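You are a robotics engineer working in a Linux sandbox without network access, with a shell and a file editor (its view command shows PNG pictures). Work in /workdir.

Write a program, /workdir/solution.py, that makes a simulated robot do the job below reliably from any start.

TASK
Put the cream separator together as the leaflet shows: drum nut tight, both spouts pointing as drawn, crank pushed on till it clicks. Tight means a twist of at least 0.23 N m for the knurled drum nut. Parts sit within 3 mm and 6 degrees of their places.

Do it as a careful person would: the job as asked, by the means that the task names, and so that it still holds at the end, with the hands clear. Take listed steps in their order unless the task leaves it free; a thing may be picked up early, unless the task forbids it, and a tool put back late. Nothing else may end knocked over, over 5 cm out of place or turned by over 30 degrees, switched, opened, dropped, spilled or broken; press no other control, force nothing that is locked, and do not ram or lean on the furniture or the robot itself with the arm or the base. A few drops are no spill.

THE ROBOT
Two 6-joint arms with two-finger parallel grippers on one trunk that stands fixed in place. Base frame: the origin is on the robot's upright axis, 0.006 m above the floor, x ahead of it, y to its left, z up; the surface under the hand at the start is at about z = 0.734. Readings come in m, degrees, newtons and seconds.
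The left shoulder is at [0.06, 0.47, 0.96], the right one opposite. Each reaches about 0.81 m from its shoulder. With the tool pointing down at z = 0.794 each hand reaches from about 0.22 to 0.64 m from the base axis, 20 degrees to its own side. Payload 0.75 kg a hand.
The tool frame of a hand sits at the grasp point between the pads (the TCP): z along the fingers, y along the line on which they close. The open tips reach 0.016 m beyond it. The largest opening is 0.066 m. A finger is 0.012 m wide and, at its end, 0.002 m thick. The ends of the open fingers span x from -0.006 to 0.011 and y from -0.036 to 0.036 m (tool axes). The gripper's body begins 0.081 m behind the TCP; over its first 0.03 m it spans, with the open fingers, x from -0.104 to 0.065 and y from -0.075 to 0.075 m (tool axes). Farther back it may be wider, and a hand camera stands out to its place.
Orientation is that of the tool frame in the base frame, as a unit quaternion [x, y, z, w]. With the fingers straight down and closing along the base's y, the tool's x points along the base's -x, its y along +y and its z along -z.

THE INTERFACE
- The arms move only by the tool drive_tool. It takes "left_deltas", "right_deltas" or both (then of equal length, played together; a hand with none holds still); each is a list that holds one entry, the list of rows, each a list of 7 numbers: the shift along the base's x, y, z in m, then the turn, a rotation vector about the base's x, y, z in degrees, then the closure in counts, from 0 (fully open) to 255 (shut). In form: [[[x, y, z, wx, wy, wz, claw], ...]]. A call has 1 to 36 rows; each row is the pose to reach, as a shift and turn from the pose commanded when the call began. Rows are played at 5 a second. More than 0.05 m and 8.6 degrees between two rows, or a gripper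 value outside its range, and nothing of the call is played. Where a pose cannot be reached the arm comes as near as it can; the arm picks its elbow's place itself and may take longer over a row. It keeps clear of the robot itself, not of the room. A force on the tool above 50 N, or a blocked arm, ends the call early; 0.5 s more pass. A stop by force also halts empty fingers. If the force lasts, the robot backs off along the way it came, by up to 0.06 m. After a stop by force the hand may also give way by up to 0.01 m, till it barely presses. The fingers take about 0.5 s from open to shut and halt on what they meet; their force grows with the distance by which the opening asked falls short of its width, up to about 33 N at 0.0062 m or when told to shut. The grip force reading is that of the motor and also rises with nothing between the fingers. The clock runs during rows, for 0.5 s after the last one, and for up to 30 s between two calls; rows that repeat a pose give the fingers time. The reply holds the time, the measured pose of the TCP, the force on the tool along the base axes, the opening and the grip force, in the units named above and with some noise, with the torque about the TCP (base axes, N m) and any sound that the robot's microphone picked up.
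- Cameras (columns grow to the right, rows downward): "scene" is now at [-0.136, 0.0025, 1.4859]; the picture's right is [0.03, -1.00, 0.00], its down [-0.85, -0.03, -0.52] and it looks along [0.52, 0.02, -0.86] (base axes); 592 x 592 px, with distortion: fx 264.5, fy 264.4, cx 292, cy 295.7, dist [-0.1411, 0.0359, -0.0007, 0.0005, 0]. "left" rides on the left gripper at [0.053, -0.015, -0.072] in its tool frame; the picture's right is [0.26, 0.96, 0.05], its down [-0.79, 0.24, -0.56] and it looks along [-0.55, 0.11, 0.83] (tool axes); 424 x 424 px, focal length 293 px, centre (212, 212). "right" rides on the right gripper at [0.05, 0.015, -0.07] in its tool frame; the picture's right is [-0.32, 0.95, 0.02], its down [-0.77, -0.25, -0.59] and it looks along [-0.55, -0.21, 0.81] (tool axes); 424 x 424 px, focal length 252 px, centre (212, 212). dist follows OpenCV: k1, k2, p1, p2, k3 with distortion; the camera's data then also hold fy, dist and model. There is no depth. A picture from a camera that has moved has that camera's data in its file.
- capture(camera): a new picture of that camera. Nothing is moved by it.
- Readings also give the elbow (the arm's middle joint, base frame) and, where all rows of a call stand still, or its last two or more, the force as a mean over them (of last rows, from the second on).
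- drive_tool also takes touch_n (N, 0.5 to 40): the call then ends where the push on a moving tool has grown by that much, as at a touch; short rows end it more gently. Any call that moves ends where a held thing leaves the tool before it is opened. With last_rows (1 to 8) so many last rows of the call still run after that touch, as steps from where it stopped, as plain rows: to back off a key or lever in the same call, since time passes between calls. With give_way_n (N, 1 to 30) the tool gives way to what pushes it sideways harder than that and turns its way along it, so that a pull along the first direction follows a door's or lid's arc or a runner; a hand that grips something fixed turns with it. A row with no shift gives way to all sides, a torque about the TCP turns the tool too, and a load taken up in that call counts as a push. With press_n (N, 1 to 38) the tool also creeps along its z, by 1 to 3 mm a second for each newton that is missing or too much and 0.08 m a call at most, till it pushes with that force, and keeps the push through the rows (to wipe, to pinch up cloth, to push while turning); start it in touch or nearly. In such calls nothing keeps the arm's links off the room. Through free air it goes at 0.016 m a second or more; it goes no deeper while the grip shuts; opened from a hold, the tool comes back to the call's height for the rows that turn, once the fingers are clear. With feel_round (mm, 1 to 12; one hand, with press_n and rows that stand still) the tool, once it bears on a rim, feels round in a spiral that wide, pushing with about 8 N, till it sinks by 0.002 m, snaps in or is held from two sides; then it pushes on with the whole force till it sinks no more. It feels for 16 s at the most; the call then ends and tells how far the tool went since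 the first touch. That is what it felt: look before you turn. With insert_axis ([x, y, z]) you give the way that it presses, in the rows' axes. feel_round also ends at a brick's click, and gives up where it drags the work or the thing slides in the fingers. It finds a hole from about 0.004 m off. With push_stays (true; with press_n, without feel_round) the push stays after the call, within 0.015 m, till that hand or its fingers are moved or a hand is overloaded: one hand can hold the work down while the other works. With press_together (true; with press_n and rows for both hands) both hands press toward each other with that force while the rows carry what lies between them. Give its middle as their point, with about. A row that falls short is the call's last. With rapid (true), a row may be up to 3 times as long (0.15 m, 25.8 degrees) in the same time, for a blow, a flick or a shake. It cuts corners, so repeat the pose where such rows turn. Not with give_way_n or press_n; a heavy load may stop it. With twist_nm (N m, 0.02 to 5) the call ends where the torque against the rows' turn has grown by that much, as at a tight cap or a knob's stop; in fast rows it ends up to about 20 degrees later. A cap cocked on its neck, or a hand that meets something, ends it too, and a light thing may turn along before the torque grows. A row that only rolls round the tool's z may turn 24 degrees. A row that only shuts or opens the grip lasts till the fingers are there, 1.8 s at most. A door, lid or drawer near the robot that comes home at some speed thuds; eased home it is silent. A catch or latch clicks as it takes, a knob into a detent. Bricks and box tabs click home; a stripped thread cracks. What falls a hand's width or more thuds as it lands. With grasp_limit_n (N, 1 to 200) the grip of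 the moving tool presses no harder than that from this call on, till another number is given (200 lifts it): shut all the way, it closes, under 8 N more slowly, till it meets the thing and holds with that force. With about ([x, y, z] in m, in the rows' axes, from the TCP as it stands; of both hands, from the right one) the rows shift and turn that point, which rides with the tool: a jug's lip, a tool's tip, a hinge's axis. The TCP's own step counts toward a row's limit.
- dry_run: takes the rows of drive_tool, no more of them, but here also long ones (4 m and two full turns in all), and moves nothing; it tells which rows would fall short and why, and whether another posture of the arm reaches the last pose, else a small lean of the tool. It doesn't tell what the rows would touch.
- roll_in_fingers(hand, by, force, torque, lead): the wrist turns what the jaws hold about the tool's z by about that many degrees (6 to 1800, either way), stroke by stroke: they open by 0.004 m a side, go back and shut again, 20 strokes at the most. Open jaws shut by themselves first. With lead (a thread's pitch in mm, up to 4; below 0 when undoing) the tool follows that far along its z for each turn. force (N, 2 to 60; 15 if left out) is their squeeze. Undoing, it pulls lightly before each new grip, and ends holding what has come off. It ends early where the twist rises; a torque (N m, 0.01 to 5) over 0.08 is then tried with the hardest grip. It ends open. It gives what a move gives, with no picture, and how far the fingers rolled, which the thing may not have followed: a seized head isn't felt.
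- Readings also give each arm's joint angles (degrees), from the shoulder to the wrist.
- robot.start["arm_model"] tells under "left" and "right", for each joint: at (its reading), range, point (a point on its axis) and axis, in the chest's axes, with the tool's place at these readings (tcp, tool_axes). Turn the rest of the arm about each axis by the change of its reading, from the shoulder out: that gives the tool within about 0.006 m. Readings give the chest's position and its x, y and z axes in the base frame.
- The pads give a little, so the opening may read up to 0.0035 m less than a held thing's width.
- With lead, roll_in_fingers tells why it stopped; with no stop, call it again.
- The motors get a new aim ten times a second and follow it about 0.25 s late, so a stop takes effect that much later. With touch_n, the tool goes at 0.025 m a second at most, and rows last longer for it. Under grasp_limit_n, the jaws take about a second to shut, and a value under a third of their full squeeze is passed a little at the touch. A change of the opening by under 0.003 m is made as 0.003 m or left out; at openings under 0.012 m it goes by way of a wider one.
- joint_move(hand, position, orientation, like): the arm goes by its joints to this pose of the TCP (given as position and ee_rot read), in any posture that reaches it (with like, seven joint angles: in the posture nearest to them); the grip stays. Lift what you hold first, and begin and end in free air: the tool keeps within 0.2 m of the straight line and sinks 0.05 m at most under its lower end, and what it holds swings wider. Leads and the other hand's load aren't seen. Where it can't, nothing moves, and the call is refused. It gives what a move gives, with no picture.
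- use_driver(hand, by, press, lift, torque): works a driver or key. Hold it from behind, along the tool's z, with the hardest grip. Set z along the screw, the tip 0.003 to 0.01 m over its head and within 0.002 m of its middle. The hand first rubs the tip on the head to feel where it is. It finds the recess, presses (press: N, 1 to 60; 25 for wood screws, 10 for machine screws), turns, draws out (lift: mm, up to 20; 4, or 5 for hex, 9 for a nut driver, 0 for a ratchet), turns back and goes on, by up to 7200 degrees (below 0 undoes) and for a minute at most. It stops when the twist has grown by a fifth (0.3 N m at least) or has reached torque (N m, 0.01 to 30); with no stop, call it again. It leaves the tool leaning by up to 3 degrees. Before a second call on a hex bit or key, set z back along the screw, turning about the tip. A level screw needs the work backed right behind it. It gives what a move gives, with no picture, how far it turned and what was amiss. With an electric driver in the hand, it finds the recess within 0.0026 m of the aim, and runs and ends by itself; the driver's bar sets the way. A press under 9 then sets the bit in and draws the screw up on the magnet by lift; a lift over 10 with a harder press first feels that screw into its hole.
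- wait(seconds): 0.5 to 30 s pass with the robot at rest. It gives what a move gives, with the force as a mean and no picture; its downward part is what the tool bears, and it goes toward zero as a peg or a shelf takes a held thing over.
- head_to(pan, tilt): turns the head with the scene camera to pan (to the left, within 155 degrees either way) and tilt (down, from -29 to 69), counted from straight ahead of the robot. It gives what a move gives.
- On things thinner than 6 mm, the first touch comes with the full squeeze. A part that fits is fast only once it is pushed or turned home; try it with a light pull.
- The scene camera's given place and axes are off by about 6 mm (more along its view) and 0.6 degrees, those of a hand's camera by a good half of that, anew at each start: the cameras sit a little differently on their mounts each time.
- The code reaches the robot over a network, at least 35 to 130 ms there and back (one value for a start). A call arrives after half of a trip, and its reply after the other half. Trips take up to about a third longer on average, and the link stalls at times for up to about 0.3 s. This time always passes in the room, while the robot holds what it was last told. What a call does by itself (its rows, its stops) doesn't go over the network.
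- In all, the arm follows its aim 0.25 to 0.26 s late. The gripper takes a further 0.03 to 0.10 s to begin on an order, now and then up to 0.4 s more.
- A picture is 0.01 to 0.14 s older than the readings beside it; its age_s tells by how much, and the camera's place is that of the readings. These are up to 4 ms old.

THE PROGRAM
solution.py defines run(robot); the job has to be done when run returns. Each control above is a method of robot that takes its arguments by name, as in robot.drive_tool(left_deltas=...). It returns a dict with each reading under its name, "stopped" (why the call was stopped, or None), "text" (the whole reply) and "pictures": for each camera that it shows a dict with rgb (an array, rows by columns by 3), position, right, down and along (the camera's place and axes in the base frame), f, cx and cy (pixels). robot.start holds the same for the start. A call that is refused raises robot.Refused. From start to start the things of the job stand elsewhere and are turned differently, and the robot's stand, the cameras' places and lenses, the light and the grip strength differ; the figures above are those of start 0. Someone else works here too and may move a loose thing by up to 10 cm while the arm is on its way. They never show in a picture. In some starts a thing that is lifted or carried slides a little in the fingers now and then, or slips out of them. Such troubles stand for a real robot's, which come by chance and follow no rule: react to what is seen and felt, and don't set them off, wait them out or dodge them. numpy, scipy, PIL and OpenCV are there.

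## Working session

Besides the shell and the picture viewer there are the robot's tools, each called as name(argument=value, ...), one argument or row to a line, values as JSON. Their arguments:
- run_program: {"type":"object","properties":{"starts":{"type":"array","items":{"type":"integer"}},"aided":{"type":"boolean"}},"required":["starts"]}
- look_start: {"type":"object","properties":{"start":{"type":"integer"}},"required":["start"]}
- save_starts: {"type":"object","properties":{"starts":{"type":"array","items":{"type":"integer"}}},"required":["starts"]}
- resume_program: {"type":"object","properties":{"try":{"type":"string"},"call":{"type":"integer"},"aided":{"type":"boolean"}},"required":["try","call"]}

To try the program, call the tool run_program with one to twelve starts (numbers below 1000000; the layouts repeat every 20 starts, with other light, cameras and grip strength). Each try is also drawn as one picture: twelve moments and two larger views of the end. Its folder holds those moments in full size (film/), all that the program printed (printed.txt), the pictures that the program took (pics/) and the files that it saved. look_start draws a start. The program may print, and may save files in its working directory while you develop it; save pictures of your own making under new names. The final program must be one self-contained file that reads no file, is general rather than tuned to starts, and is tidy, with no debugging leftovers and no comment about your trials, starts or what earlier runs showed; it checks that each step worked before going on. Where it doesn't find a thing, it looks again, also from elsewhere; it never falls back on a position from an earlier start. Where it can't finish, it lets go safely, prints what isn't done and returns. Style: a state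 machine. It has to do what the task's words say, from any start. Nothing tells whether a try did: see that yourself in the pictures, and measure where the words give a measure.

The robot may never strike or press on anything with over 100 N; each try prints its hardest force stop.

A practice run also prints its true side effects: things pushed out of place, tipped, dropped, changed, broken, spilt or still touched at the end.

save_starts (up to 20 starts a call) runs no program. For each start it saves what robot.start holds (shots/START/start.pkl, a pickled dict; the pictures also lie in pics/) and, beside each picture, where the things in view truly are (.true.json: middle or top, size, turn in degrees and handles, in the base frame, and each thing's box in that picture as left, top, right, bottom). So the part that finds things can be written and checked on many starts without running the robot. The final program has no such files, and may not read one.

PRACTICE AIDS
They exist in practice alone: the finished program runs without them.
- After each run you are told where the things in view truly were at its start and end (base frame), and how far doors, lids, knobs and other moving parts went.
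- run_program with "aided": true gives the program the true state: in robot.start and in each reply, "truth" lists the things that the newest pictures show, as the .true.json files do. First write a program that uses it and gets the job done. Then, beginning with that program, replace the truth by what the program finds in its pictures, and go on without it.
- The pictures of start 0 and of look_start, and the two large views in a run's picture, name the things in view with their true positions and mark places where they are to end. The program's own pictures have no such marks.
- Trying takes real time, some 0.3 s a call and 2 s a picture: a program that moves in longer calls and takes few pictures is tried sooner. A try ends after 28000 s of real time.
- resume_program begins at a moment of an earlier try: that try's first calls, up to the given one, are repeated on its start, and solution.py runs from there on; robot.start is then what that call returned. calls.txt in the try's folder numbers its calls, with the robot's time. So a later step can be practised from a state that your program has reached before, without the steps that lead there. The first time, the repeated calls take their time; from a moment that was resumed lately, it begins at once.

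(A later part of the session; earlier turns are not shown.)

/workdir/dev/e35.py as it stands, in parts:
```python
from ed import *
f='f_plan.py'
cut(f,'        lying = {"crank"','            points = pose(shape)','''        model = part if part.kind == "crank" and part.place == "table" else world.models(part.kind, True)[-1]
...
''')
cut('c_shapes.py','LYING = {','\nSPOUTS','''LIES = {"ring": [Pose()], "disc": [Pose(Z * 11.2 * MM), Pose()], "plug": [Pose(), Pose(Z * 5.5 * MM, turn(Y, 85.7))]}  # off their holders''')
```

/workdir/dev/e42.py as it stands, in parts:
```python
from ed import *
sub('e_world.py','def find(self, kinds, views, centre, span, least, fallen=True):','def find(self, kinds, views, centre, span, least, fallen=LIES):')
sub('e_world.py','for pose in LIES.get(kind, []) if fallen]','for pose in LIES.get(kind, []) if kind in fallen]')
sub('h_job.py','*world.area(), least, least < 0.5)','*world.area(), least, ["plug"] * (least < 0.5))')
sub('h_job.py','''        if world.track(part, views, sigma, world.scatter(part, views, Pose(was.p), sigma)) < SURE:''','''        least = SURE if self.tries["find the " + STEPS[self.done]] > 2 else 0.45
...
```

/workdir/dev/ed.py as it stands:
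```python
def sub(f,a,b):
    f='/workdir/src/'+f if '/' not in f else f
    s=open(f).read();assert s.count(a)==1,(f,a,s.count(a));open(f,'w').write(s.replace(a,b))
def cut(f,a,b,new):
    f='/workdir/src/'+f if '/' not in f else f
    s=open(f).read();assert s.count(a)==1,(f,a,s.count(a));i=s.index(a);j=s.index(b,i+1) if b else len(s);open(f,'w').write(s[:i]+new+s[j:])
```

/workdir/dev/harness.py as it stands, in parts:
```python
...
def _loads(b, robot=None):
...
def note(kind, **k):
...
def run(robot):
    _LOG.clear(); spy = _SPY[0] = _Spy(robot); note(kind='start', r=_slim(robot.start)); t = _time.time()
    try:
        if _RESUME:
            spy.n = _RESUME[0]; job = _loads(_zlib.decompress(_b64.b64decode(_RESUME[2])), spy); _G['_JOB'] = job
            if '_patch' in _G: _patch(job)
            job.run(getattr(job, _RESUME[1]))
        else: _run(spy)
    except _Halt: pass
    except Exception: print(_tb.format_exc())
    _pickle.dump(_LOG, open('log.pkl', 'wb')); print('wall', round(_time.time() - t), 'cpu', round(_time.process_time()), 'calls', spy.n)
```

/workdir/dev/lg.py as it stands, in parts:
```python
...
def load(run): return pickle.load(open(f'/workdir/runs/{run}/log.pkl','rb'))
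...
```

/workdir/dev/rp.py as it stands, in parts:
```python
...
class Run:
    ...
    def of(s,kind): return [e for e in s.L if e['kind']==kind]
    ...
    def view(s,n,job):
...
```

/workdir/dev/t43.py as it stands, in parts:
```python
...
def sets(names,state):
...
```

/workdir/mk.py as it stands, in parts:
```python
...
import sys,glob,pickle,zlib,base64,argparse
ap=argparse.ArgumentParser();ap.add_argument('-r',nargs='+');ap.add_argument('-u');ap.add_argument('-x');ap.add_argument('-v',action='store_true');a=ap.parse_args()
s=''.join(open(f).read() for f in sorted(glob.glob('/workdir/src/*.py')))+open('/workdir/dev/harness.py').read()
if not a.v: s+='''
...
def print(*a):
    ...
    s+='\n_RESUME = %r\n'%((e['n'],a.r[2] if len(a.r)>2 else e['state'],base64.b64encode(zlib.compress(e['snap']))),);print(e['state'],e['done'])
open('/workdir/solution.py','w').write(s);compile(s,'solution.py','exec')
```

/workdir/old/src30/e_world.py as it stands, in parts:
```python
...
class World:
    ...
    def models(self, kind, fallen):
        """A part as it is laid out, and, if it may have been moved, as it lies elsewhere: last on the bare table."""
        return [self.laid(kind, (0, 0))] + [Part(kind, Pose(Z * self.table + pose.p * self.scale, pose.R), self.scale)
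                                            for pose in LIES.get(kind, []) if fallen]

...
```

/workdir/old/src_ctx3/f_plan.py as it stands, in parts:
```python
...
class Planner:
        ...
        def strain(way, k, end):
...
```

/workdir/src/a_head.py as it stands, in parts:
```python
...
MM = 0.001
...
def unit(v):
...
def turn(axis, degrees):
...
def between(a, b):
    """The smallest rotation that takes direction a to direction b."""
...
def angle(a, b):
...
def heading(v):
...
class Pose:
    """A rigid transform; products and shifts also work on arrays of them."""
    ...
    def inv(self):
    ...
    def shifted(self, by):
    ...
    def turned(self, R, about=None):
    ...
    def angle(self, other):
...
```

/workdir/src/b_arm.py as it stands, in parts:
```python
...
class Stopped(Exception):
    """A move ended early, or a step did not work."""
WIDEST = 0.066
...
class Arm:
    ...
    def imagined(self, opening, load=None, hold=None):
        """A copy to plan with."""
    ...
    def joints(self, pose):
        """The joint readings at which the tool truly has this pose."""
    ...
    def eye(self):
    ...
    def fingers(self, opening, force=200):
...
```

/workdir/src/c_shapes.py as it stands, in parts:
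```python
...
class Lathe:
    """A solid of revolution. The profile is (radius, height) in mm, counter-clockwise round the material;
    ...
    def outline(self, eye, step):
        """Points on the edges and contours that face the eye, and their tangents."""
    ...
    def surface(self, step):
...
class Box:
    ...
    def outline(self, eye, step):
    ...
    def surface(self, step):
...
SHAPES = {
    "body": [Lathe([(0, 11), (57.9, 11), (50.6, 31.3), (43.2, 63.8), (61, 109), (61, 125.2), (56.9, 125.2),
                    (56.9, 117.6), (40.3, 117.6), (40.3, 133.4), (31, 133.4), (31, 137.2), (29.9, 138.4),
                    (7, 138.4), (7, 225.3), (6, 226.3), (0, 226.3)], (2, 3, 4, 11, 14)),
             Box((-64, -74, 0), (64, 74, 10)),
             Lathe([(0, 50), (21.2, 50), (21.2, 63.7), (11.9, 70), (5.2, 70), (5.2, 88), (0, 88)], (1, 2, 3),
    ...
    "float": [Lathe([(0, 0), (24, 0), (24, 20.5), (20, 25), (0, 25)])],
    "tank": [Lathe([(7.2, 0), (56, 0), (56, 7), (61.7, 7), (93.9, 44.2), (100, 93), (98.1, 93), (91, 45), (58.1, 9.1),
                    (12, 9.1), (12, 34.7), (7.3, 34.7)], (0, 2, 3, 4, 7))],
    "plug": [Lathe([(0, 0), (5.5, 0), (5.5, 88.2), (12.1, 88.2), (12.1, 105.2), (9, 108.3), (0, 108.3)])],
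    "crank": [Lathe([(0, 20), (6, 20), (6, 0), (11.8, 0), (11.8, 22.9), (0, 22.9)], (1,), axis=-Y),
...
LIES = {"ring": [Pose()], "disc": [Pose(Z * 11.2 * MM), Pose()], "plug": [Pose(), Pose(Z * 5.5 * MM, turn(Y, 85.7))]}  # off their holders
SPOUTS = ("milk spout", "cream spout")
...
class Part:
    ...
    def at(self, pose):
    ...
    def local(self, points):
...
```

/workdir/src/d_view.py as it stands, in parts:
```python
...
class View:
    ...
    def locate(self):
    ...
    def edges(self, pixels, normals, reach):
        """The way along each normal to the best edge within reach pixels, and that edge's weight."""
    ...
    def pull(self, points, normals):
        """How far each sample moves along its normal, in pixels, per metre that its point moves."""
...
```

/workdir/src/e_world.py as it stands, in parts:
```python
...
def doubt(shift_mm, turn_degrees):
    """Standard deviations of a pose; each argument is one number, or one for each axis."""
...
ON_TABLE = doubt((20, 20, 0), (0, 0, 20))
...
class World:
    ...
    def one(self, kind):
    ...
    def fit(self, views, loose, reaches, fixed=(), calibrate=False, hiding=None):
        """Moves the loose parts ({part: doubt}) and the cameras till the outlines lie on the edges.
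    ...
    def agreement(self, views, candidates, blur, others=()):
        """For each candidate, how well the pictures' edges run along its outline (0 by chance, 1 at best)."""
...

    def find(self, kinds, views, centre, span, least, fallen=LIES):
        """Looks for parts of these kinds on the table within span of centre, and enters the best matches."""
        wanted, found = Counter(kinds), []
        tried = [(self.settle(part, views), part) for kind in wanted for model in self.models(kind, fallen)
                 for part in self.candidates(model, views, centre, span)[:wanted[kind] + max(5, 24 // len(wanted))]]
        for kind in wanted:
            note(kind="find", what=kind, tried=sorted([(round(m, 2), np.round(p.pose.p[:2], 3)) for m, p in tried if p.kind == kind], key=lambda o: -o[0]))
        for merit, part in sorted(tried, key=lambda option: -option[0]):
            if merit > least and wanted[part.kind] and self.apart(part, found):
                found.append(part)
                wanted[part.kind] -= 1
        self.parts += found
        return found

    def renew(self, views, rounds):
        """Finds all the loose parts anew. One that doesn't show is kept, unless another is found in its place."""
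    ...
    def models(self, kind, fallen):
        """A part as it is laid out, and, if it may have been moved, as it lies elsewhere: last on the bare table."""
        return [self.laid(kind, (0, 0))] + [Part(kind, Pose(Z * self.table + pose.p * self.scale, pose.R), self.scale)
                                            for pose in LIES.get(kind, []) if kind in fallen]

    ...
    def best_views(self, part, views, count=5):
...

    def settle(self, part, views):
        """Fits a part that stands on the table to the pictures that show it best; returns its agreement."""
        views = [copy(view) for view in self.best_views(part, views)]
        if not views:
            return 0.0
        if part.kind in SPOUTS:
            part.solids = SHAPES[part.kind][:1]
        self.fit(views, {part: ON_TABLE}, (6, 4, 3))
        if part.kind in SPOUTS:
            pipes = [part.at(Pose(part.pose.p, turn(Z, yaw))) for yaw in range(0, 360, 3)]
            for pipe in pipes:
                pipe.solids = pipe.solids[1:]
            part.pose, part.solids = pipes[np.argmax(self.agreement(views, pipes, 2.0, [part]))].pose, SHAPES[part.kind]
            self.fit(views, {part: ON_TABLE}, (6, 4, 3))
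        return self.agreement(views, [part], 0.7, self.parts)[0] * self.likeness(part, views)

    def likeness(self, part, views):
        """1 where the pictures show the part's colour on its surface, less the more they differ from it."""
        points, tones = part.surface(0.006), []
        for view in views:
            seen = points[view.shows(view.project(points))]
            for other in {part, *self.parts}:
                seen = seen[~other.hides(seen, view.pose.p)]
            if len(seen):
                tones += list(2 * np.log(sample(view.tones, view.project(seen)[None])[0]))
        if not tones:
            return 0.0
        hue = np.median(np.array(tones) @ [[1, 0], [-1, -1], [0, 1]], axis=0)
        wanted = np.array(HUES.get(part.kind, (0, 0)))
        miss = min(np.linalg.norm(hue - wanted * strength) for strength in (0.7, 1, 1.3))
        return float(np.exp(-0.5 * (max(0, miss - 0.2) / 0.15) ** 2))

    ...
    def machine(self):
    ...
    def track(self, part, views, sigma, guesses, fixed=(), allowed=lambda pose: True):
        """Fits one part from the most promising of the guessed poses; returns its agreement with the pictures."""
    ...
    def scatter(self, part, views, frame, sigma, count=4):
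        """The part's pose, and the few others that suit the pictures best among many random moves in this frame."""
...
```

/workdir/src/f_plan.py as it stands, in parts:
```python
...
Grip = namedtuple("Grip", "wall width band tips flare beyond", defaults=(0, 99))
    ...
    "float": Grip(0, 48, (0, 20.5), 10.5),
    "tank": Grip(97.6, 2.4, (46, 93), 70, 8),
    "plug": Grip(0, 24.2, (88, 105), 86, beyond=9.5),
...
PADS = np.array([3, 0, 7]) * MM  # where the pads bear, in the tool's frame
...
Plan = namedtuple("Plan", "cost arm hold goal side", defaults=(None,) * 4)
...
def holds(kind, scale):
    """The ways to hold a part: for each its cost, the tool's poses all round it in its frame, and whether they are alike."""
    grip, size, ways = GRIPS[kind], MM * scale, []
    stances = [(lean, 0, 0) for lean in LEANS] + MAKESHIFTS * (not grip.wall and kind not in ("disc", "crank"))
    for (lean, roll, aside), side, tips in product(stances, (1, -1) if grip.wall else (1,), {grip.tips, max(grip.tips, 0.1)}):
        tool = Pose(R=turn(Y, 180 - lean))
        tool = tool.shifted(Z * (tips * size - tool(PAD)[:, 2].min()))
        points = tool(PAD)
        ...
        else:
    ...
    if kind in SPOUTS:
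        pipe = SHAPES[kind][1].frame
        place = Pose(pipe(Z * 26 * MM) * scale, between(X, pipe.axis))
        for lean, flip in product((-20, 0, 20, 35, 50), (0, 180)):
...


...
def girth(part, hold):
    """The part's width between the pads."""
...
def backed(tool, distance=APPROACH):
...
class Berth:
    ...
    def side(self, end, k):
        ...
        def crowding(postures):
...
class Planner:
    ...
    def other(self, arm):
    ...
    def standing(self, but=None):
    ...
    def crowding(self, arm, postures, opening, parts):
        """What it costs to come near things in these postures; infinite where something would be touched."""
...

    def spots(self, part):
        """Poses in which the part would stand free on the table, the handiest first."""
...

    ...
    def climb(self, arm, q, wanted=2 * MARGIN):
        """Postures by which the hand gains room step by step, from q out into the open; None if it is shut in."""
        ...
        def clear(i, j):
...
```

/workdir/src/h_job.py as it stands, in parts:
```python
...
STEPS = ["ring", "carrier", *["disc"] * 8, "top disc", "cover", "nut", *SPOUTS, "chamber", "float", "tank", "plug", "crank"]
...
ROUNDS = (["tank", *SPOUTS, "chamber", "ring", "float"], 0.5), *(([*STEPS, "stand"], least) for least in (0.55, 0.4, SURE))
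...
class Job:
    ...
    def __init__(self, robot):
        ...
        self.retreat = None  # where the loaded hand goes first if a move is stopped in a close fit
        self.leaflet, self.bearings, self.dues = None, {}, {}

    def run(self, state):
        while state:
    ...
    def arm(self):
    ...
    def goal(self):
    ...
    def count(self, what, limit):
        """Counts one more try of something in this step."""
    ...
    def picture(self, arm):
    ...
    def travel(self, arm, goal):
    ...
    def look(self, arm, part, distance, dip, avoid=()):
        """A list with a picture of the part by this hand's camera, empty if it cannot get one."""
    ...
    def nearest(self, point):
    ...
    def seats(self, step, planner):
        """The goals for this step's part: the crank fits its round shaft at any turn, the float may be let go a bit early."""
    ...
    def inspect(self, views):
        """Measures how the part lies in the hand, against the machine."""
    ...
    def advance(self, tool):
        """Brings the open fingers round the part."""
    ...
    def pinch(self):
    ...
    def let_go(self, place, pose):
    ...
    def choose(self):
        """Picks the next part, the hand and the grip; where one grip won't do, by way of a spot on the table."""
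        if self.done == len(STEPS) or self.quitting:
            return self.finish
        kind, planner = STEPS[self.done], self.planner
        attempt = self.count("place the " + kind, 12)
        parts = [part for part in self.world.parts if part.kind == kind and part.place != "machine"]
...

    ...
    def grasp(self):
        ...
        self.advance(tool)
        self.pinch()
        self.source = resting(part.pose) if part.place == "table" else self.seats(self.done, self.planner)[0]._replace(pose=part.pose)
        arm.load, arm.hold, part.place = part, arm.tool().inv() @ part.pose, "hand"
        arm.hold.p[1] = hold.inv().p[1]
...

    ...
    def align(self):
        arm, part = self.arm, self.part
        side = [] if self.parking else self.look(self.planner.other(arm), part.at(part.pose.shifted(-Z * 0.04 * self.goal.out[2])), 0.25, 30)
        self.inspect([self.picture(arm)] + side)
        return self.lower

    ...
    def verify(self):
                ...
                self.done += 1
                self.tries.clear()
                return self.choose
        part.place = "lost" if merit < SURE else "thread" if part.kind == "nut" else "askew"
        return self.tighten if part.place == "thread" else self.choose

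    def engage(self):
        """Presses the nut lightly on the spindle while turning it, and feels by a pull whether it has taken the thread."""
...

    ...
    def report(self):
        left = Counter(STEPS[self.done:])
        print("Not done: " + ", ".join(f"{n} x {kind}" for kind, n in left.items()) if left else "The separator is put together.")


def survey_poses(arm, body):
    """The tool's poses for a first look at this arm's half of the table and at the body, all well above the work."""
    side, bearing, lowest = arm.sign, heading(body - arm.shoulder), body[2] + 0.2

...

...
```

View /workdir/tmp/a.png

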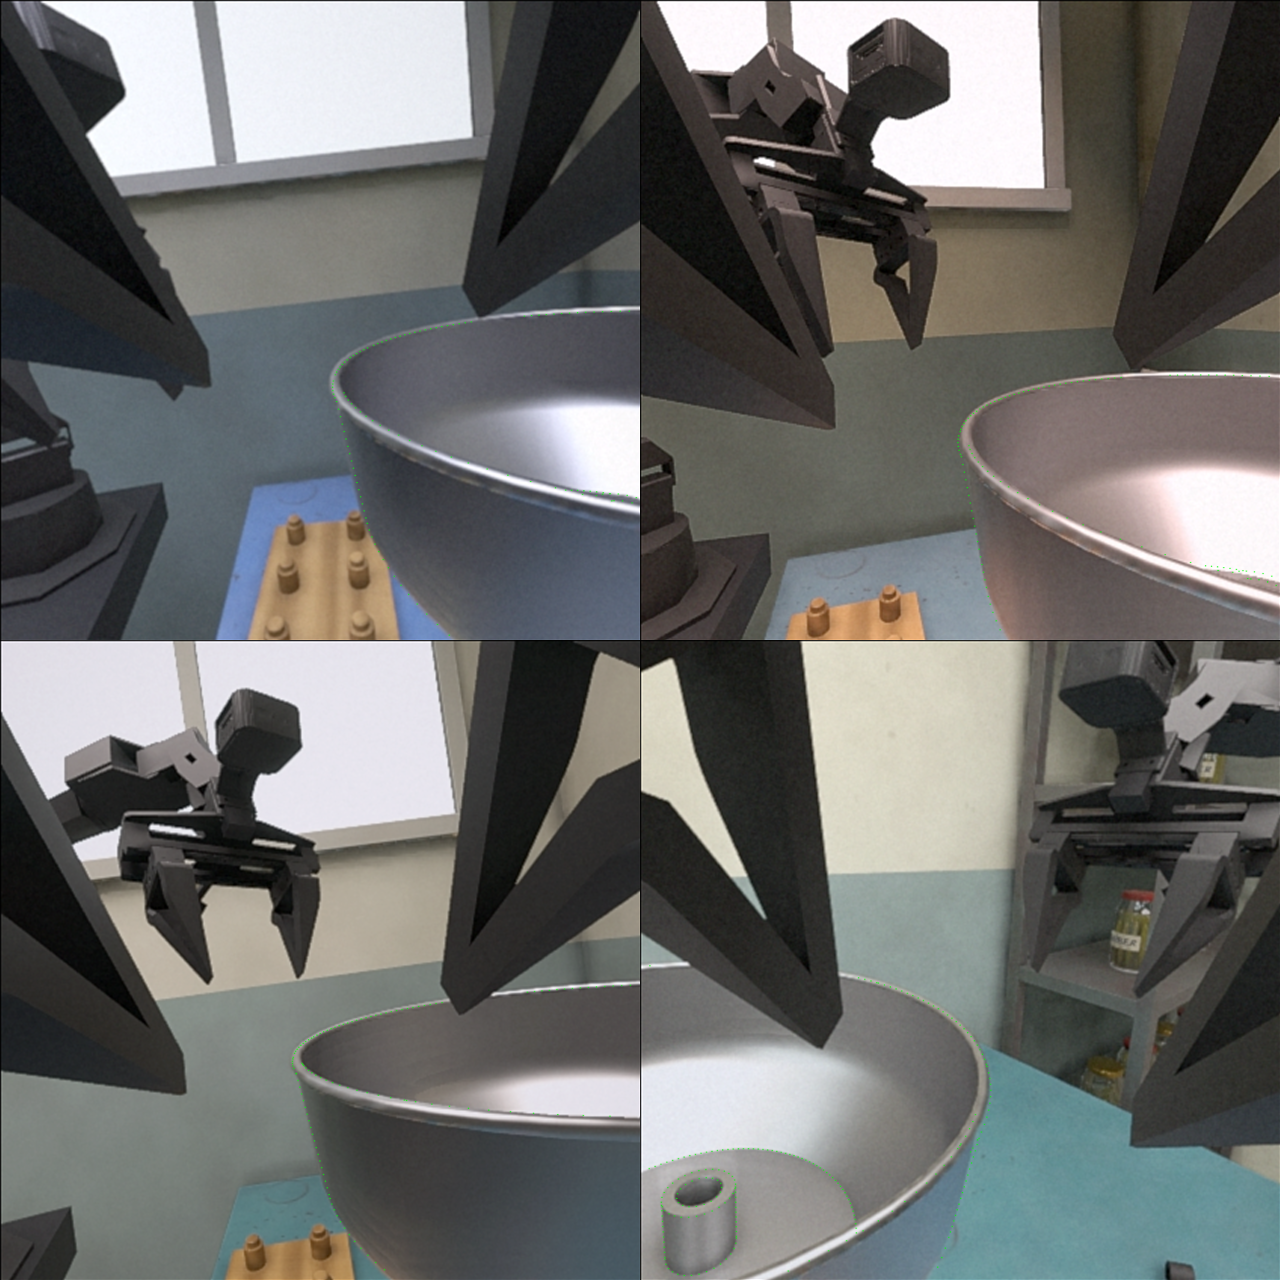

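```bash
cd /workdir && cat > dev/t44.py <<'E'
from t43 import *
N=['037:200','037:201','037:202','037:203','037:206','037:208','037:209','037:217','037:218','029:204','029:212','029:213','029:216','029:219','029:210']
S=sets(N,'verify')
ZS=np.array([7,16,26,36,41,46,52,62,75,89.7])
def prof(v):
    rb,zb,b=v[:3]
    bead=[(rb+b*np.cos(a),zb+b*np.sin(a)) for a in np.radians([-40,0,45,90,135,180])]
    return Lathe([(7.2,0),(56,0),(56,7),*zip(v[3:],ZS),*bead,(91,45),(58.1,9.1),(12,9.1),(12,34.7),(7.3,34.7)],(0,*range(2,10+len(ZS))))
def resid(v):
    solid=prof(v);D=[]
    for name,n,job,t,pose,vs in S:
        t.solids=[solid];w=job.world;t.pose=pose;vs=[copy(x) for x in vs];w.fit(vs,{t:doubt(5,8)},(3,2,2),w.machine(),hiding=w.machine())
        for x in vs:
            pts,px,nm,_=x.outline([t],w.machine(),3)
            if not len(px): continue
            off,wt=x.edges(px,nm,3);pull=x.pull(pts,nm);L=t.local(pts)/MM;r=np.hypot(L[:,0],L[:,1]);rad=unit(L*[1,1,0])@t.pose.R.T
            g=np.c_[(pull*rad).sum(1),pull@t.pose.axis]*MM*t.scale
            D.append(np.c_[r,L[:,2],g,off,wt])
    return np.vstack(D)
v=np.r_[99.6,91.6,1.9,np.interp(ZS,[7,44,90],[62,94,100])]
for it in range(7):
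    D=resid(v);r,z,gr,gz,off,wt=D.T;J=np.zeros((len(D),len(v)));bead=z>ZS[-1]+.05
    J[bead,0]=gr[bead];J[bead,1]=gz[bead];J[bead,2]=((gr*(r-v[0])+gz*(z-v[1]))/v[2])[bead]
    wall=~bead&(abs(r-np.interp(z,ZS,v[3:]))<.1)
    for k in range(len(ZS)): J[wall,3+k]=(gr*np.interp(z,ZS,np.eye(len(ZS))[k]))[wall]
    W=wt/(1+(off/1.3)**2)**2;v+=np.linalg.solve((J.T*W)@J+np.eye(len(v))*20,(J.T*W)@off)*1.5
    print(np.round(v,1).tolist(),[round(float(np.mean(abs(off[m])[wt[m]>0]<.6)),2) for m in (bead,wall)])
for nm,m in dict(spigot=(abs(r-56)<.1)&(z<1),floor=abs(r-58.1)<.05,b0=(abs(r-12)<.1)&(z<10),b1=(abs(r-12)<.1)&(z>34),h=abs(r-7.3)<.1).items():
    A=np.c_[gr,gz][m];W=(wt/(1+(off/1.3)**2)**2)[m];print(nm,m.sum(),np.round(np.linalg.solve((A.T*W)@A+np.eye(2),(A.T*W)@off[m]),2).tolist())
E
python dev/t44.py
```

```text
[99.5, 91.7, 1.8, 62.0, 69.9, 78.8, 87.4, 91.7, 94.5, 95.7, 96.9, 98.3, 99.8] [0.76, 0.61]
[99.5, 91.7, 1.7, 62.1, 70.0, 79.0, 87.7, 91.9, 94.6, 96.2, 97.2, 98.4, 99.8] [0.78, 0.72]
[99.4, 91.8, 1.7, 62.1, 70.1, 79.0, 87.9, 92.0, 94.6, 96.3, 97.3, 98.5, 99.9] [0.78, 0.78]
[99.4, 91.8, 1.6, 62.2, 70.1, 79.1, 87.9, 92.0, 94.7, 96.4, 97.4, 98.6, 99.9] [0.79, 0.79]
[99.3, 91.8, 1.6, 62.3, 70.2, 79.1, 88.0, 92.0, 94.7, 96.5, 97.5, 98.7, 100.0] [0.8, 0.78]
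[99.3, 91.8, 1.6, 62.3, 70.2, 79.2, 88.0, 92.1, 94.8, 96.6, 97.6, 98.8, 100.1] [0.81, 0.79]
[99.3, 91.8, 1.6, 62.4, 70.3, 79.2, 88.0, 92.1, 94.8, 96.6, 97.6, 98.8, 100.2] [0.82, 0.8]
spigot 63 [0.25, 0.33]
floor 1143 [0.07, -0.04]
b0 116 [0.02, -0.18]
b1 507 [0.0, 0.03]
h 308 [0.2, -0.02]
```

```bash
cd /workdir && cat > dev/e43.py <<'E'
from ed import *
cut('c_shapes.py','    "tank": [Lathe(','    "plug": [','''    "tank": [Lathe([(7.3, 0), (56, 0), (56, 7), (62.1, 7), (87.9, 36), (92, 41), (94.6, 46), (96.3, 52), (99.9, 89.9),
                    (101.1, 91), (101.1, 92.4), (100.1, 93.4), (98.7, 93.4), (97.7, 92.4), (93, 47), (58.1, 9.1),
                    (12, 9.1), (12, 34.7), (7.3, 34.7)], (0, *range(2, 15)))],
''')
sub('f_plan.py','Grip(97.6, 2.4, (46, 93), 70, 8)','Grip(97.9, 3, (46, 93), 70, 6)')
E
cd dev; python e43.py; cat > t45.py <<'E'
from t43 import *
N=['037:200','037:201','037:202','037:203','037:206','037:208','037:209','037:217','037:218','029:204','029:207','029:210','029:212','029:213','029:216','029:219']
for name,n,job,t,pose,vs in sets(N,'align')+sets(N,'lower'):
    w=job.world;_G['print']=lambda *a:None
    for v in vs: v.nudge=np.zeros(6);v.locate()
    m=job.inspect(vs);del _G['print'];b=w.one('body')
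    print(name,n,vs[0].arm.side,'m %.2f'%m,'new-old',(t.pose.p-pose.p)*1e3,np.degrees(np.cross(pose.axis,t.pose.axis))[:2],'eye',b.local(vs[1].pose.p)*1e3,'nudge',vs[1].nudge[:3]*1e3,np.degrees(vs[1].nudge[3:]))
E
python t45.py
```

```text
Traceback (most recent call last):
  File "/workdir/dev/t45.py", line 4, in <module>
    w=job.world;_G['print']=lambda *a:None
                ^^
NameError: name '_G' is not defined
```

```bash
cd /workdir/dev; sed -i '1a from rp import _G' t45.py; python t45.py
```

```text
037:200 830 right m 0.76 new-old [ 1.4  0.1 -0.5] [ 0.2 -0.1] eye [-277.    75.1  383.9] nudge [-0.2  1.5  0.4] [ 0.  -0.  -0.2]
037:201 770 right m 0.78 new-old [ 1.5 -1.6 -1. ] [-0.4  0.1] eye [-171.8  196.9  439.9] nudge [-0.3  1.4 -1.1] [-0.3  0.2  0.3]
037:202 815 right m 0.78 new-old [ 0.7 -2.6 -1. ] [-0.1 -0.1] eye [-179.   211.8  455.6] nudge [-0.1  1.3  0.5] [-0.3  0.3  0.6]
037:202 848 left m 0.76 new-old [ 0.4 -0.9  1.6] [ 1.4 -0.6] eye [ -40.4 -307.1  399.4] nudge [-0.4 -0.4  0.9] [ 0.2  0.2 -0.2]
037:202 884 left m 0.78 new-old [ 0.7  0.6 -0.2] [ 0. -0.] eye [-139.9 -275.5  401. ] nudge [-0.1  0.2  0.2] [ 0.2  0.1 -0.1]
037:203 860 right m 0.75 new-old [ 1.4 -2.6 -0.4] [-0.  -0.1] eye [-120.5  273.7  390.1] nudge [-0.4  0.8  0.1] [-0.1  0.1  0.1]
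037:203 894 left m 0.75 new-old [ 0.4  1.2 -0.4] [-0. -0.] eye [-211.  -210.3  396.4] nudge [-1.6 -1.4  1. ] [-0.1 -0.1  0.2]
037:206 745 left m 0.71 new-old [-1.  -0.1  0.6] [0.  0.5] eye [-242.2 -316.2  430.5] nudge [ 0.1  0.2 -1.1] [-0.  -0.1  0.1]
037:208 816 right m 0.75 new-old [ 1.  -3.6  2.7] [-2.2 -1.6] eye [-225.   181.2  392.6] nudge [-1.8  0.7  1.1] [ 0.1 -0.1 -0.1]
037:208 846 left m 0.75 new-old [ 1.   0.4 -0.5] [0. 0.] eye [-173.2 -237.1  403.5] nudge [-1.4 -1.3  0.9] [ 0.1  0.1 -0. ]
037:209 807 right m 0.80 new-old [-0.  -1.9 -0.4] [0.5 0.2] eye [-135.3  248.7  455.9] nudge [-1.   1.7 -0.4] [-0.2 -0.   0.1]
037:217 830 right m 0.68 new-old [-0.1 -0.7 -0.9] [0.2 0.9] eye [-207.2  170.1  455.7] nudge [-0.1  0.1 -1.5] [-0.  -0.2 -0.2]
037:218 752 right m 0.78 new-old [0.5 1.6 0. ] [ 0.2 -0. ] eye [-138.   254.1  454. ] nudge [-0.2 -0.   1.6] [-0.   0.2  0.3]
037:218 768 right m 0.79 new-old [ 0.4 -2.8 -1.3] [-0.4  0.3] eye [-138.5  253.1  453. ] nudge [-0.7 -0.8  0.7] [ 0.1 -0.1  0. ]
029:204 812 right m 0.71 new-old [-1.4 -2.9  2.9] [-3.2 -0.9] eye [-169.1  255.8  406.7] nudge [-0.5  1.3 -0.1] [-0.3  0.3  0.5]
029:204 844 right m 0.68 new-old [-0.6  0.5 -0.3] [0.2 0.1] eye [-236.3  167.6  462.4] nudge [0.6 0.9 1. ] [-0.3  0.3  0.4]
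029:204 872 right m 0.75 new-old [ 0.8  0.1 -0.5] [-0.1  0.1] eye [-224.1  166.5  459.6] nudge [-0.4  0.4 -0. ] [-0.3  0.   0.3]
029:207 759 right m 0.75 new-old [ 0.1 -1.8 -1.7] [-0.   0.1] eye [-11.6 243.9 505.6] nudge [ 0.3  0.6 -1.3] [-0.   0.2  0.4]
029:210 808 right m 0.78 new-old [ 0.3 -1.   1.1] [-0.7 -0.5] eye [-178.6  231.1  387.5] nudge [-1.8  1.   0.5] [-0.3  0.2  0.1]
029:212 791 right m 0.68 new-old [-1.2 -0.3 -0.5] [ 0.  -0.1] eye [-203.   222.1  394. ] nudge [-0.2  1.7  0.1] [-0.1  0.  -0. ]
029:213 842 left m 0.76 new-old [-0.   0.4 -0.2] [0.1 0.1] eye [-165.7 -228.9  392.3] nudge [-0.4 -0.8 -0.5] [ 0.1  0.  -0.2]
029:216 834 right m 0.74 new-old [ 1.3 -1.3 -0.8] [-0.2 -0.1] eye [-123.8  238.2  432.9] nudge [-0.2  1.7  0. ] [-0.2  0.1  0.2]
029:216 846 right m 0.76 new-old [ 1.5 -1.7 -1.1] [-0.2  0.2] eye [-204.1  187.6  453.9] nudge [-0.4  0.9 -0.9] [-0.  -0.1 -0. ]
029:219 869 right m 0.79 new-old [ 1.4 -3.2 -0.4] [-0.7 -0.4] eye [-204.8  174.   451.7] nudge [-0.9  1.6 -0.2] [-0.2  0.   0.2]
029:219 881 right m 0.80 new-old [ 0.3 -2.   0.3] [-0.9 -0.1] eye [-205.1  173.6  451.2] nudge [-1.3  1.3 -0.7] [-0.2  0.   0.3]
```

```bash
cd /workdir && cp -r src old/src37 && cat > dev/e44.py <<'E'
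from ed import *
cut('e_world.py','    def settle(self, part, views):','    def likeness','''    def settle(self, part, views, fallen):
        """Fits a part on the table to the pictures that show it best; returns its agreement with them."""
        views = [copy(view) for view in self.best_views(part, views)]
        if not views:
            return 0.0
        if part.kind in SPOUTS:
            part.solids = SHAPES[part.kind][:1]
            self.fit(views, {part: ON_TABLE}, (6, 4, 3))
            self.swing(part, views, range(0, 360, 3), 2.0)
        self.fit(views, {part: ON_TABLE}, (6, 4, 3))
        flat, merit, likeness = part.pose, self.agreement(views, [part], 0.7, self.parts)[0], self.likeness(part, views)
        if fallen and 0.2 < merit * likeness < 0.65:  # it may have come to lean on something
            leaning = self.track(part, views, doubt(5, 8), self.scatter(part, views, flat, doubt(5, (9, 9, 4))), allowed=lambda pose: abs(
                part.at(pose).surface()[:, 2].min() - self.table - 5 * MM) < 10 * MM and angle(pose.axis, flat.axis) > 3) - 0.1
            merit, part.pose = max((merit, flat), (leaning, part.pose), key=lambda option: option[0])
        return merit * likeness

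    def swing(self, spout, views, turns, blur):
        """Turns a spout by that of these angles at which its pipe suits the pictures best; returns the agreement."""
        pipes = [pipe(spout.at(spout.pose @ Pose(R=turn(Z, by)))) for by in turns]
        spout.solids = SHAPES[spout.kind][:1]
        merits = self.agreement(views, pipes, blur, [spout, *self.machine()])
        spout.pose, spout.solids = pipes[merits.argmax()].pose, SHAPES[spout.kind]
        return merits.max()

''')
sub('e_world.py','least, fallen=LIES):','least, fallen=SHAPES):')
sub('e_world.py','''        tried = [(self.settle(part, views), part) for kind in wanted for model in self.models(kind, fallen)''','''        tried = [(self.settle(part, views, kind in fallen), part) for kind in wanted for model in self.models(kind, kind in fallen)''')
sub('e_world.py','for pose in LIES.get(kind, []) if kind in fallen]','for pose in LIES.get(kind, []) if fallen]')
open('/workdir/src/c_shapes.py','a').write('''

def pipe(spout):
    """A spout's pipe alone."""
    part = spout.at(spout.pose)
    part.solids = part.solids[1:]
    return part
''')
sub('f_plan.py','''        pipe = SHAPES[kind][1].frame
        place = Pose(pipe(Z * 26 * MM) * scale, between(X, pipe.axis))''','''        outlet = SHAPES[kind][1].frame
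        place = Pose(outlet(Z * 26 * MM) * scale, between(X, outlet.axis))''')
sub('f_plan.py','''    def spots(self, part):''','''    def fork(self, spout, seat):
        """The best way to get a seated spout's pipe between the fingers and swing it round to this seat."""
        best = Plan(np.inf)
        for arm, lean, flip in product(self.world.arms, range(20, 81, 10), (0, 180)):
            hold = Pose(spout.solids[1].frame(Z * 45 * MM) * spout.scale, turn(Y, 180 + lean) @ turn(Z, flip)) @ Pose(-PADS)
            cost = 0.0
            for pose in (spout.pose, seat.pose):
                q = np.array([arm.joints(pose @ hold), arm.joints(backed(pose @ hold))])
                cost += arm.strain(q).max() + self.crowding(arm, q, WIDEST, self.standing(spout) + [spout.at(pose)])
            best = min(best, Plan(cost, arm, hold, seat, -(spout.pose @ hold).axis), key=lambda plan: plan.cost)
        return best

    def spots(self, part):''')
sub('h_job.py','''        self.leaflet, self.bearings, self.dues = None, {}, {}
''','''        self.leaflet, self.bearings, self.dues = None, {}, {}
        self.unchecked, self.astray = [], set()  # spouts that may have been turned, and those that could not be set right
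''')
sub('h_job.py','''        if self.done == len(STEPS) or self.quitting:
''','''        if self.unchecked and not self.quitting:
            return self.check_spout
        if self.done == len(STEPS) or self.quitting:
''')
sub('h_job.py','self.count("place the " + kind, 12)','self.count("place the " + kind, 16)')
sub('h_job.py','''        self.pinch()
        self.source =''','''        self.pinch()
        del self.tries["find the " + STEPS[self.done]]
        self.source =''')
sub('h_job.py','''        side = [] if self.parking else self.look(self.planner.other(arm), part.at(part.pose.shifted(-Z * 0.04 * self.goal.out[2])), 0.25, 30)
        self.inspect([self.picture(arm)] + side)
''','''        gap, sides = part.at(part.pose.shifted(-Z * 0.04 * self.goal.out[2])), []
        for _ in range(0 if self.parking else 2 if part.kind == "tank" else 1):  # the tank fills its own hand's picture
            sides += self.look(self.planner.other(arm), gap, 0.25, 30, sides)
        self.inspect([self.picture(arm)] + sides)
''')
sub('h_job.py','''                self.tries.clear()
                return self.choose
''','''                self.tries.clear()
                self.unchecked = [*SPOUTS] if self.done > STEPS.index("tank") else []
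                return self.choose
''')
sub('h_job.py','''    def engage(self):''','''    def check_spout(self):
        """Measures where a spout points, since the work on the later parts may have turned it."""
        world, kind = self.world, self.unchecked[0]
        spout, seat = world.one(kind), self.seats(STEPS.index(kind), self.planner)[0]
        was, views = spout.pose, [self.picture(arm) for arm in self.arms]
        near, far = self.nearest(pipe(spout).middle)
        self.astray.add(kind)
        for arm in (None, near, far):
            views = self.look(arm, pipe(spout), 0.25, 30) if arm else views
            world.fit(views, {}, (6, 4, 3), world.machine())
            if world.swing(spout, views, np.arange(-45, 45, 0.5), 0.8) > 0.4:
                off, attempts = spout.pose.angle(seat.pose), self.tries[f"turn the {kind}"]
                note(kind="bearing", what=kind, off=round(heading((seat.pose.inv() @ spout.pose).R[:, 0]), 1))
                plan = self.planner.fork(spout, seat) if off > 3.5 and attempts < 3 else Plan(np.inf)
                if plan.arm:
                    self.part, self.plan = spout, plan
                    return self.turn_spout
                if off < 6:
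                    self.astray.remove(kind)
                break
            spout.pose = was
        del self.unchecked[0]
        return self.choose

    def turn_spout(self):
        """Takes the pipe loosely between the fingers, which cannot tilt the stack, and swings it round."""
        arm, spout, hold, seat = self.arm, self.part, self.plan.hold, self.goal.pose
        self.tries[f"turn the {spout.kind}"] += 1
        self.unchecked = [*SPOUTS]
        tool, wanted = spout.pose @ hold, heading((spout.pose.inv() @ seat).R[:, 0])
        self.travel(arm, arm.joints(backed(tool)))
        self.advance(tool)
        arm.fingers(girth(spout, hold) + 4 * MM)
        for by in np.linspace(0, wanted + np.sign(wanted), int(abs(wanted) / 5) + 2)[1:]:
            if not arm.settle(tool.turned(turn(Z, by), spout.pose.p), 0 * Z, 1.5 * MM, 0.003):
                raise Stopped(f"the {spout.kind} doesn't turn")
        self.let_go("machine", Pose(spout.pose.p, seat.R))
        return self.check_spout

    def engage(self):''')
cut('h_job.py','''        left = Counter(STEPS[self.done:])''','''

def survey_poses''','''        left = [f"{n} x {kind}" for kind, n in Counter(STEPS[self.done:]).items()] + [f"pointing the {kind}" for kind in self.astray]
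        print("Not done: " + ", ".join(left) if left else "The separator is put together.")
''')
E
cd dev; python e44.py; cat > t46.py <<'E'
from rp import *
R=Run('037:205');job=R.job(757);w=job.world
vs=[R.view(n,job) for n in R.files if 757<n<=788][::-1]
t=time.time();w.renew(vs,ROUNDS);print(time.time()-t)
for p in w.parts:
    if p.place=='table':print(p.kind,(p.pose.p-Z*w.table)*1e3,'%.1f'%angle(p.pose.axis,Z))
for name in '037:200 037:201 037:202 037:203 037:206 037:208 037:209 037:217 037:218 029:211 029:213 029:216 029:219 029:207 029:210 029:215 029:212 029:204'.split():
    R=Run(name);n=[e['n'] for e in R.of('state') if e['done']==18][0];job=R.job(n);w=job.world;o=[]
    for kind in SPOUTS:
        sp=w.one(kind);seat=job.seats(STEPS.index(kind),job.planner)[0];was=sp.pose
        for by in(-12,12):
            sp.pose=seat.pose@Pose(R=turn(Z,by));p=job.planner.fork(sp,seat)
            o.append('%.1f %s%d%s'%(p.cost,p.arm.side[0],angle(p.hold.axis,-Z),'' if job.planner.climb(p.arm.imagined(WIDEST),p.arm.joints(backed(sp.pose@p.hold))) else 'SHUT') if p.arm else 'none')
        sp.pose=was
    print(name,' | '.join(o))
E
python t46.py | grep -v "track\|find" 
```

```text
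14.476374387741089
board [307.3 348.1   0. ] 0.0
peg [299.7 217.9   0. ] 0.0
peg [379.3 239.4   0. ] 0.0
peg [278.4 297.5   0. ] 0.0
peg [256.9 377.2   0. ] 0.0
peg [336.4 398.6   0. ] 0.0
peg [315.  478.4   0. ] 0.0
peg [235.4 456.8   0. ] 0.0
peg [357.8 318.8   0. ] 0.0
cross [ 448.8 -165.6    0. ] 0.0
tank [ 644.7 -347.4    0. ] 0.0
float [416.6 -18.8  -0. ] 0.0
cream spout [462.5 -93.8   6.4] 8.0
chamber [508.6 404.   -0. ] 0.0
crank [ 494.5 -294.6   11. ] 180.0
stand [ 285.6 -145.1   -0. ] 0.0
plug [ 285.7 -144.6    5.6] 0.0
037:200 0.1 l69 | 0.0 l39 | 0.0 l49 | 0.0 l49
037:201 0.0 l39 | 0.0 l39 | 0.0 l49 | 0.0 l49
037:202 none | 0.0 l49 | 0.1 l59 | 0.0 l49
037:203 0.0 l49 | 0.0 l39 | 0.0 l49 | 0.0 l59
037:206 0.0 l39 | 0.0 l39 | 0.0 l49 | 0.0 l49
037:208 0.1 l69 | 0.0 l29 | 0.0 l49 | 0.0 l49
037:209 0.0 l39 | 0.0 l39 | 0.0 l49 | 0.0 l49
037:217 none | 0.8 l79 | 0.0 l59 | 0.0 r49
037:218 0.0 l39 | 0.0 l39 | 0.0 l49 | 0.0 l49
029:211 0.0 l39 | 0.0 l39 | 0.0 l49 | 0.0 l49
029:213 0.0 l39 | 0.0 l39 | 0.0 l49 | 0.0 l49
029:216 0.0 l39 | 0.0 l39 | 0.0 l49 | 0.0 l49
029:219 none | 0.0 l49 | 0.0 l49 | 0.0 l69
029:207 0.0 l39 | 0.0 l39 | 0.0 l49 | 0.0 l49
029:210 0.0 l39 | 0.0 l39 | 0.0 l49 | 0.0 l49
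029:215 0.0 l39 | 0.0 l39 | 0.0 l49 | 0.0 l49
029:212 0.0 l39 | 0.0 l39 | 0.0 l49 | 0.0 l59
029:204 none | 1.7 l69 | 0.0 l49 | 0.0 r49
```

```bash
cd /workdir && cat > dev/e45.py <<'E'
from ed import *
cut('f_plan.py','        for arm, lean, flip in product(self.world.arms, range(20, 81, 10)','            for pose in (spout.pose, seat.pose):','''        place = Pose(spout.solids[1].frame(Z * 45 * MM) * spout.scale)
        for arm, roll, lean, flip in product(self.world.arms, range(-30, 31, 15), range(20, 81, 15), (0, 180)):
            hold = place @ Pose(R=turn(X, roll) @ turn(Y, 180 + lean) @ turn(Z, flip)) @ Pose(-PADS)
            cost = abs(roll) / 30
''')
sub('/workdir/mk.py',"ap.add_argument('-r',nargs='+')","ap.add_argument('-r',nargs='+',action='append')")
cut('/workdir/mk.py',"if a.r:","open('/workdir/solution.py'",'''if a.r: s+='\\n_RESUME = []\\n'
for r in a.r or []:
    L=pickle.load(open(glob.glob('/workdir/runs/%s/log.pkl'%r[0])[0],'rb'));e=[e for e in L if e['kind']=='state' and e['n']==int(r[1])][0]
    t=[c['r']['time_s'] for c in L if c['kind'] in('call','start') and c['n']<=e['n']][-1]
    s+='_RESUME.append(%r)\\n'%((e['n'],r[2] if len(r)>2 else e['state'],base64.b64encode(zlib.compress(e['snap'])),t),);print(e['state'],e['done'],t)
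''')
sub('/workdir/dev/harness.py',"spy.n = _RESUME[0]; job = _loads(_zlib.decompress(_b64.b64decode(_RESUME[2])), spy)","_R = min(_RESUME, key=lambda r: abs(r[3] - robot.start['time_s'])); spy.n = _R[0]; job = _loads(_zlib.decompress(_b64.b64decode(_R[2])), spy)")
sub('/workdir/dev/harness.py',"getattr(job, _RESUME[1])","getattr(job, _R[1])")
E
cd dev; python e45.py; sed -i '2,6d' t46.py; python t46.py | grep -v "^.*0.0 l39 | 0.0 l39"; cd ..; cat > tmp/x.py <<'E'

def _patch(job):
    if not hasattr(job,'unchecked'):
        job.unchecked=[*SPOUTS] if job.done>17 else [];job.astray=set()
E
./mk.py -r 037_start203 908 -r 037_start205 757 -x tmp/x.py -u 'job.done>17 and state=="approach"'; grep -n "^ *\(908\|909\)" runs/037_start203/calls.txt | cut -c1-100
```

```text
037:200 0.2 l79 | 0.0 l34 | 0.0 l49 | 0.0 l49
037:201 0.0 l34 | 0.0 l34 | 0.0 l49 | 0.0 l49
037:202 0.5 l37 | 0.0 l49 | 0.1 l64 | 0.0 l49
037:203 0.0 l49 | 0.0 l34 | 0.0 l49 | 0.0 l64
037:206 0.0 l34 | 0.0 l34 | 0.0 l49 | 0.0 l49
037:208 0.1 l79 | 0.0 l34 | 0.0 l49 | 0.0 l49
037:209 0.0 l49 | 0.0 l49 | 0.0 l49 | 0.0 l49
037:217 1.5 l44 | 0.6 l65 | 0.0 l64 | 0.0 r49
037:218 0.0 l49 | 0.0 l49 | 0.0 l49 | 0.0 l49
029:211 0.0 l34 | 0.0 l34 | 0.0 l49 | 0.0 l49
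029:213 0.0 l34 | 0.0 l34 | 0.0 l49 | 0.0 l49
029:216 0.0 l34 | 0.0 l34 | 0.0 l49 | 0.0 l49
029:219 0.8 l51 | 0.0 l49 | 0.0 l49 | 0.0 l79
029:207 0.0 l49 | 0.0 l49 | 0.0 l49 | 0.0 l49
029:210 0.0 l34 | 0.0 l34 | 0.0 l49 | 0.0 l49
029:215 0.0 l49 | 0.0 l49 | 0.0 l49 | 0.0 l49
029:212 0.0 l34 | 0.0 l34 | 0.0 l49 | 0.0 l64
029:204 1.8 l44 | 0.7 l65 | 0.0 l49 | 0.0 r49
908:908 1699.7 s capture
909:909 1707.7 s drive_tool
Traceback (most recent call last):
  File "/workdir/./mk.py", line 18, in <module>
    t=[c['r']['time_s'] for c in L if c['kind'] in('call','start') and c['n']<=e['n']][-1]
       ~~~~~~^^^^^^^^^^
KeyError: 'time_s'
```

resume_program(
  try="037_start203",
  call=908,
)

```text
start 203: the program ran to its end; ended at 1700 s after 0 calls; force stops 0; side effects: none; picture: runs/038_start203/film.png
truly, at the start (base frame, m): rubber sealing ring middle [0.329, -0.338, 0.758], turned -106.0 degrees; disc carrier middle [0.367, -0.007, 0.778], turned -61.0 degrees; cone disc middle [0.312, 0.482, 0.778], turned 3.0 degrees; cone disc middle [0.317, 0.393, 0.778], turned -75.0 degrees; cone disc middle [0.322, 0.304, 0.778], turned 22.0 degrees; cone disc middle [0.327, 0.215, 0.778], turned 126.0 degrees; cone disc middle [0.401, 0.487, 0.778], turned -139.0 degrees; cone disc middle [0.406, 0.398, 0.778], turned -145.0 degrees; cone disc middle [0.411, 0.309, 0.778], turned -116.0 degrees; cone disc middle [0.416, 0.22, 0.778], turned -49.0 degrees; brass top disc middle [0.404, 0.117, 0.759], turned -163.0 degrees; drum cover middle [0.343, -0.106, 0.784], turned -62.0 degrees; white milk spout middle [0.669, -0.142, 0.78], turned 76.0 degrees; yellow cream spout middle [0.674, 0.125, 0.773], turned -88.0 degrees; float chamber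 middle [0.552, 0.319, 0.766], turned -53.0 degrees; red float middle [0.609, 0.442, 0.757], turned 109.0 degrees
truly, at the end (base frame, m): disc carrier middle [0.519, 0.024, 0.918], turned -78.0 degrees; cone disc middle [0.519, 0.024, 0.902], turned -171.0 degrees; cone disc middle [0.519, 0.024, 0.907], turned -59.0 degrees; cone disc middle [0.519, 0.025, 0.911], turned 63.0 degrees; cone disc middle [0.519, 0.024, 0.916], turned 108.0 degrees; cone disc middle [0.52, 0.024, 0.92], turned 112.0 degrees; cone disc middle [0.52, 0.024, 0.925], turned 171.0 degrees; cone disc middle [0.519, 0.024, 0.929], turned -121.0 degrees; brass top disc middle [0.519, 0.025, 0.939], turned 149.0 degrees; drum cover middle [0.519, 0.024, 0.923], turned -89.0 degrees; white milk spout middle [0.514, 0.067, 0.9], turned -174.0 degrees; yellow cream spout middle [0.477, 0.028, 0.958], turned -96.0 degrees; float chamber middle [0.521, 0.025, 1.002], turned -27.0 degrees; milk tank middle [0.52, 0.026, 1.063], turned 125.0 degrees; white tap plug middle [0.332, -0.254, 0.805], turned -79.0 degrees; knurled drum nut middle [0.519, 0.024, 0.969], turned -18.0 degrees
Traceback (most recent call last):
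  File "solution.py", line 2186, in run
    else: _run(spy)
          ~~~~^^^^^
  File "solution.py", line 2117, in run
    job = Job(robot)
  File "solution.py", line 1599, in __init__
    self.arms = [Arm(robot, side) for side in ("left", "right")]
                 ~~~^^^^^^^^^^^^^
  File "solution.py", line 149, in __init__
    self.mount = tool.inv() @ camera_pose(robot.start["pictures"][side])
                                          ~~~~~~~~~~~~~~~~~~~~~~~^^^^^^
KeyError: 'left'

wall 0 cpu 1 calls 0
```

resume_program(
  try="037_start205",
  call=757,
)

```text
start 205: the program ran to its end; ended at 1380 s after 0 calls; force stops 0; side effects: none; picture: runs/039_start205/film.png
truly, at the start (base frame, m): rubber sealing ring middle [0.453, -0.168, 0.753], turned -100.0 degrees; disc carrier middle [0.322, 0.101, 0.77], turned 7.0 degrees; cone disc middle [0.234, 0.454, 0.77], turned -55.0 degrees; cone disc middle [0.256, 0.375, 0.77], turned 20.0 degrees; cone disc middle [0.278, 0.295, 0.77], turned 130.0 degrees; cone disc middle [0.299, 0.216, 0.77], turned 59.0 degrees; cone disc middle [0.314, 0.476, 0.77], turned 16.0 degrees; cone disc middle [0.335, 0.397, 0.77], turned 66.0 degrees; cone disc middle [0.357, 0.317, 0.77], turned -83.0 degrees; cone disc middle [0.379, 0.238, 0.77], turned -179.0 degrees; brass top disc middle [0.295, 0.572, 0.753], turned 173.0 degrees; drum cover middle [0.366, 0.011, 0.776], turned -97.0 degrees; white milk spout middle [0.622, 0.122, 0.772], turned 31.0 degrees; yellow cream spout middle [0.609, -0.09, 0.765], turned 113.0 degrees; float chamber middle [0.506, 0.403, 0.759], turned -20.0 degrees; red float middle [0.434, -0.026, 0.751], turned 64.0 degrees
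truly, at the end (base frame, m): disc carrier middle [0.458, 0.083, 0.9], turned -19.0 degrees; cone disc middle [0.458, 0.082, 0.881], turned 141.0 degrees; cone disc middle [0.458, 0.083, 0.885], turned 97.0 degrees; cone disc middle [0.458, 0.082, 0.889], turned 65.0 degrees; cone disc middle [0.458, 0.082, 0.893], turned 12.0 degrees; cone disc middle [0.458, 0.082, 0.897], turned -97.0 degrees; cone disc middle [0.458, 0.082, 0.902], turned -42.0 degrees; cone disc middle [0.458, 0.082, 0.906], turned -156.0 degrees; cone disc middle [0.458, 0.083, 0.91], turned 133.0 degrees; brass top disc middle [0.458, 0.083, 0.919], turned 28.0 degrees; drum cover middle [0.457, 0.082, 0.904], turned -96.0 degrees; white milk spout middle [0.454, 0.123, 0.883], turned -174.0 degrees; yellow cream spout middle [0.497, -0.073, 0.769], turned 121.0 degrees; float chamber middle [0.506, 0.403, 0.759], turned -20.0 degrees; red float middle [0.417, -0.021, 0.751], turned 47.0 degrees; milk tank middle [0.647, -0.348, 0.782], turned -72.0 degrees
Traceback (most recent call last):
  File "solution.py", line 2186, in run
    else: _run(spy)
          ~~~~^^^^^
  File "solution.py", line 2117, in run
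    job = Job(robot)
  File "solution.py", line 1599, in __init__
    self.arms = [Arm(robot, side) for side in ("left", "right")]
                 ~~~^^^^^^^^^^^^^
  File "solution.py", line 149, in __init__
    self.mount = tool.inv() @ camera_pose(robot.start["pictures"][side])
                                          ~~~~~~~~~~~~~~~~~~~~~~~^^^^^^
KeyError: 'left'

wall 0 cpu 1 calls 0
```

```bash
cd /workdir && sed -i "s/c\['r'\]\['time_s'\]/c['r'].get('time_s',-1)/" mk.py && sed -i "s/robot.start\['time_s'\]/robot.start.get('time_s',-1)/" dev/harness.py && ./mk.py -r 037_start203 908 -r 037_start205 757 -x tmp/x.py -u 'job.done>17 and state=="approach"'
```

```text
choose 18 -1
choose 14 1380.2
```

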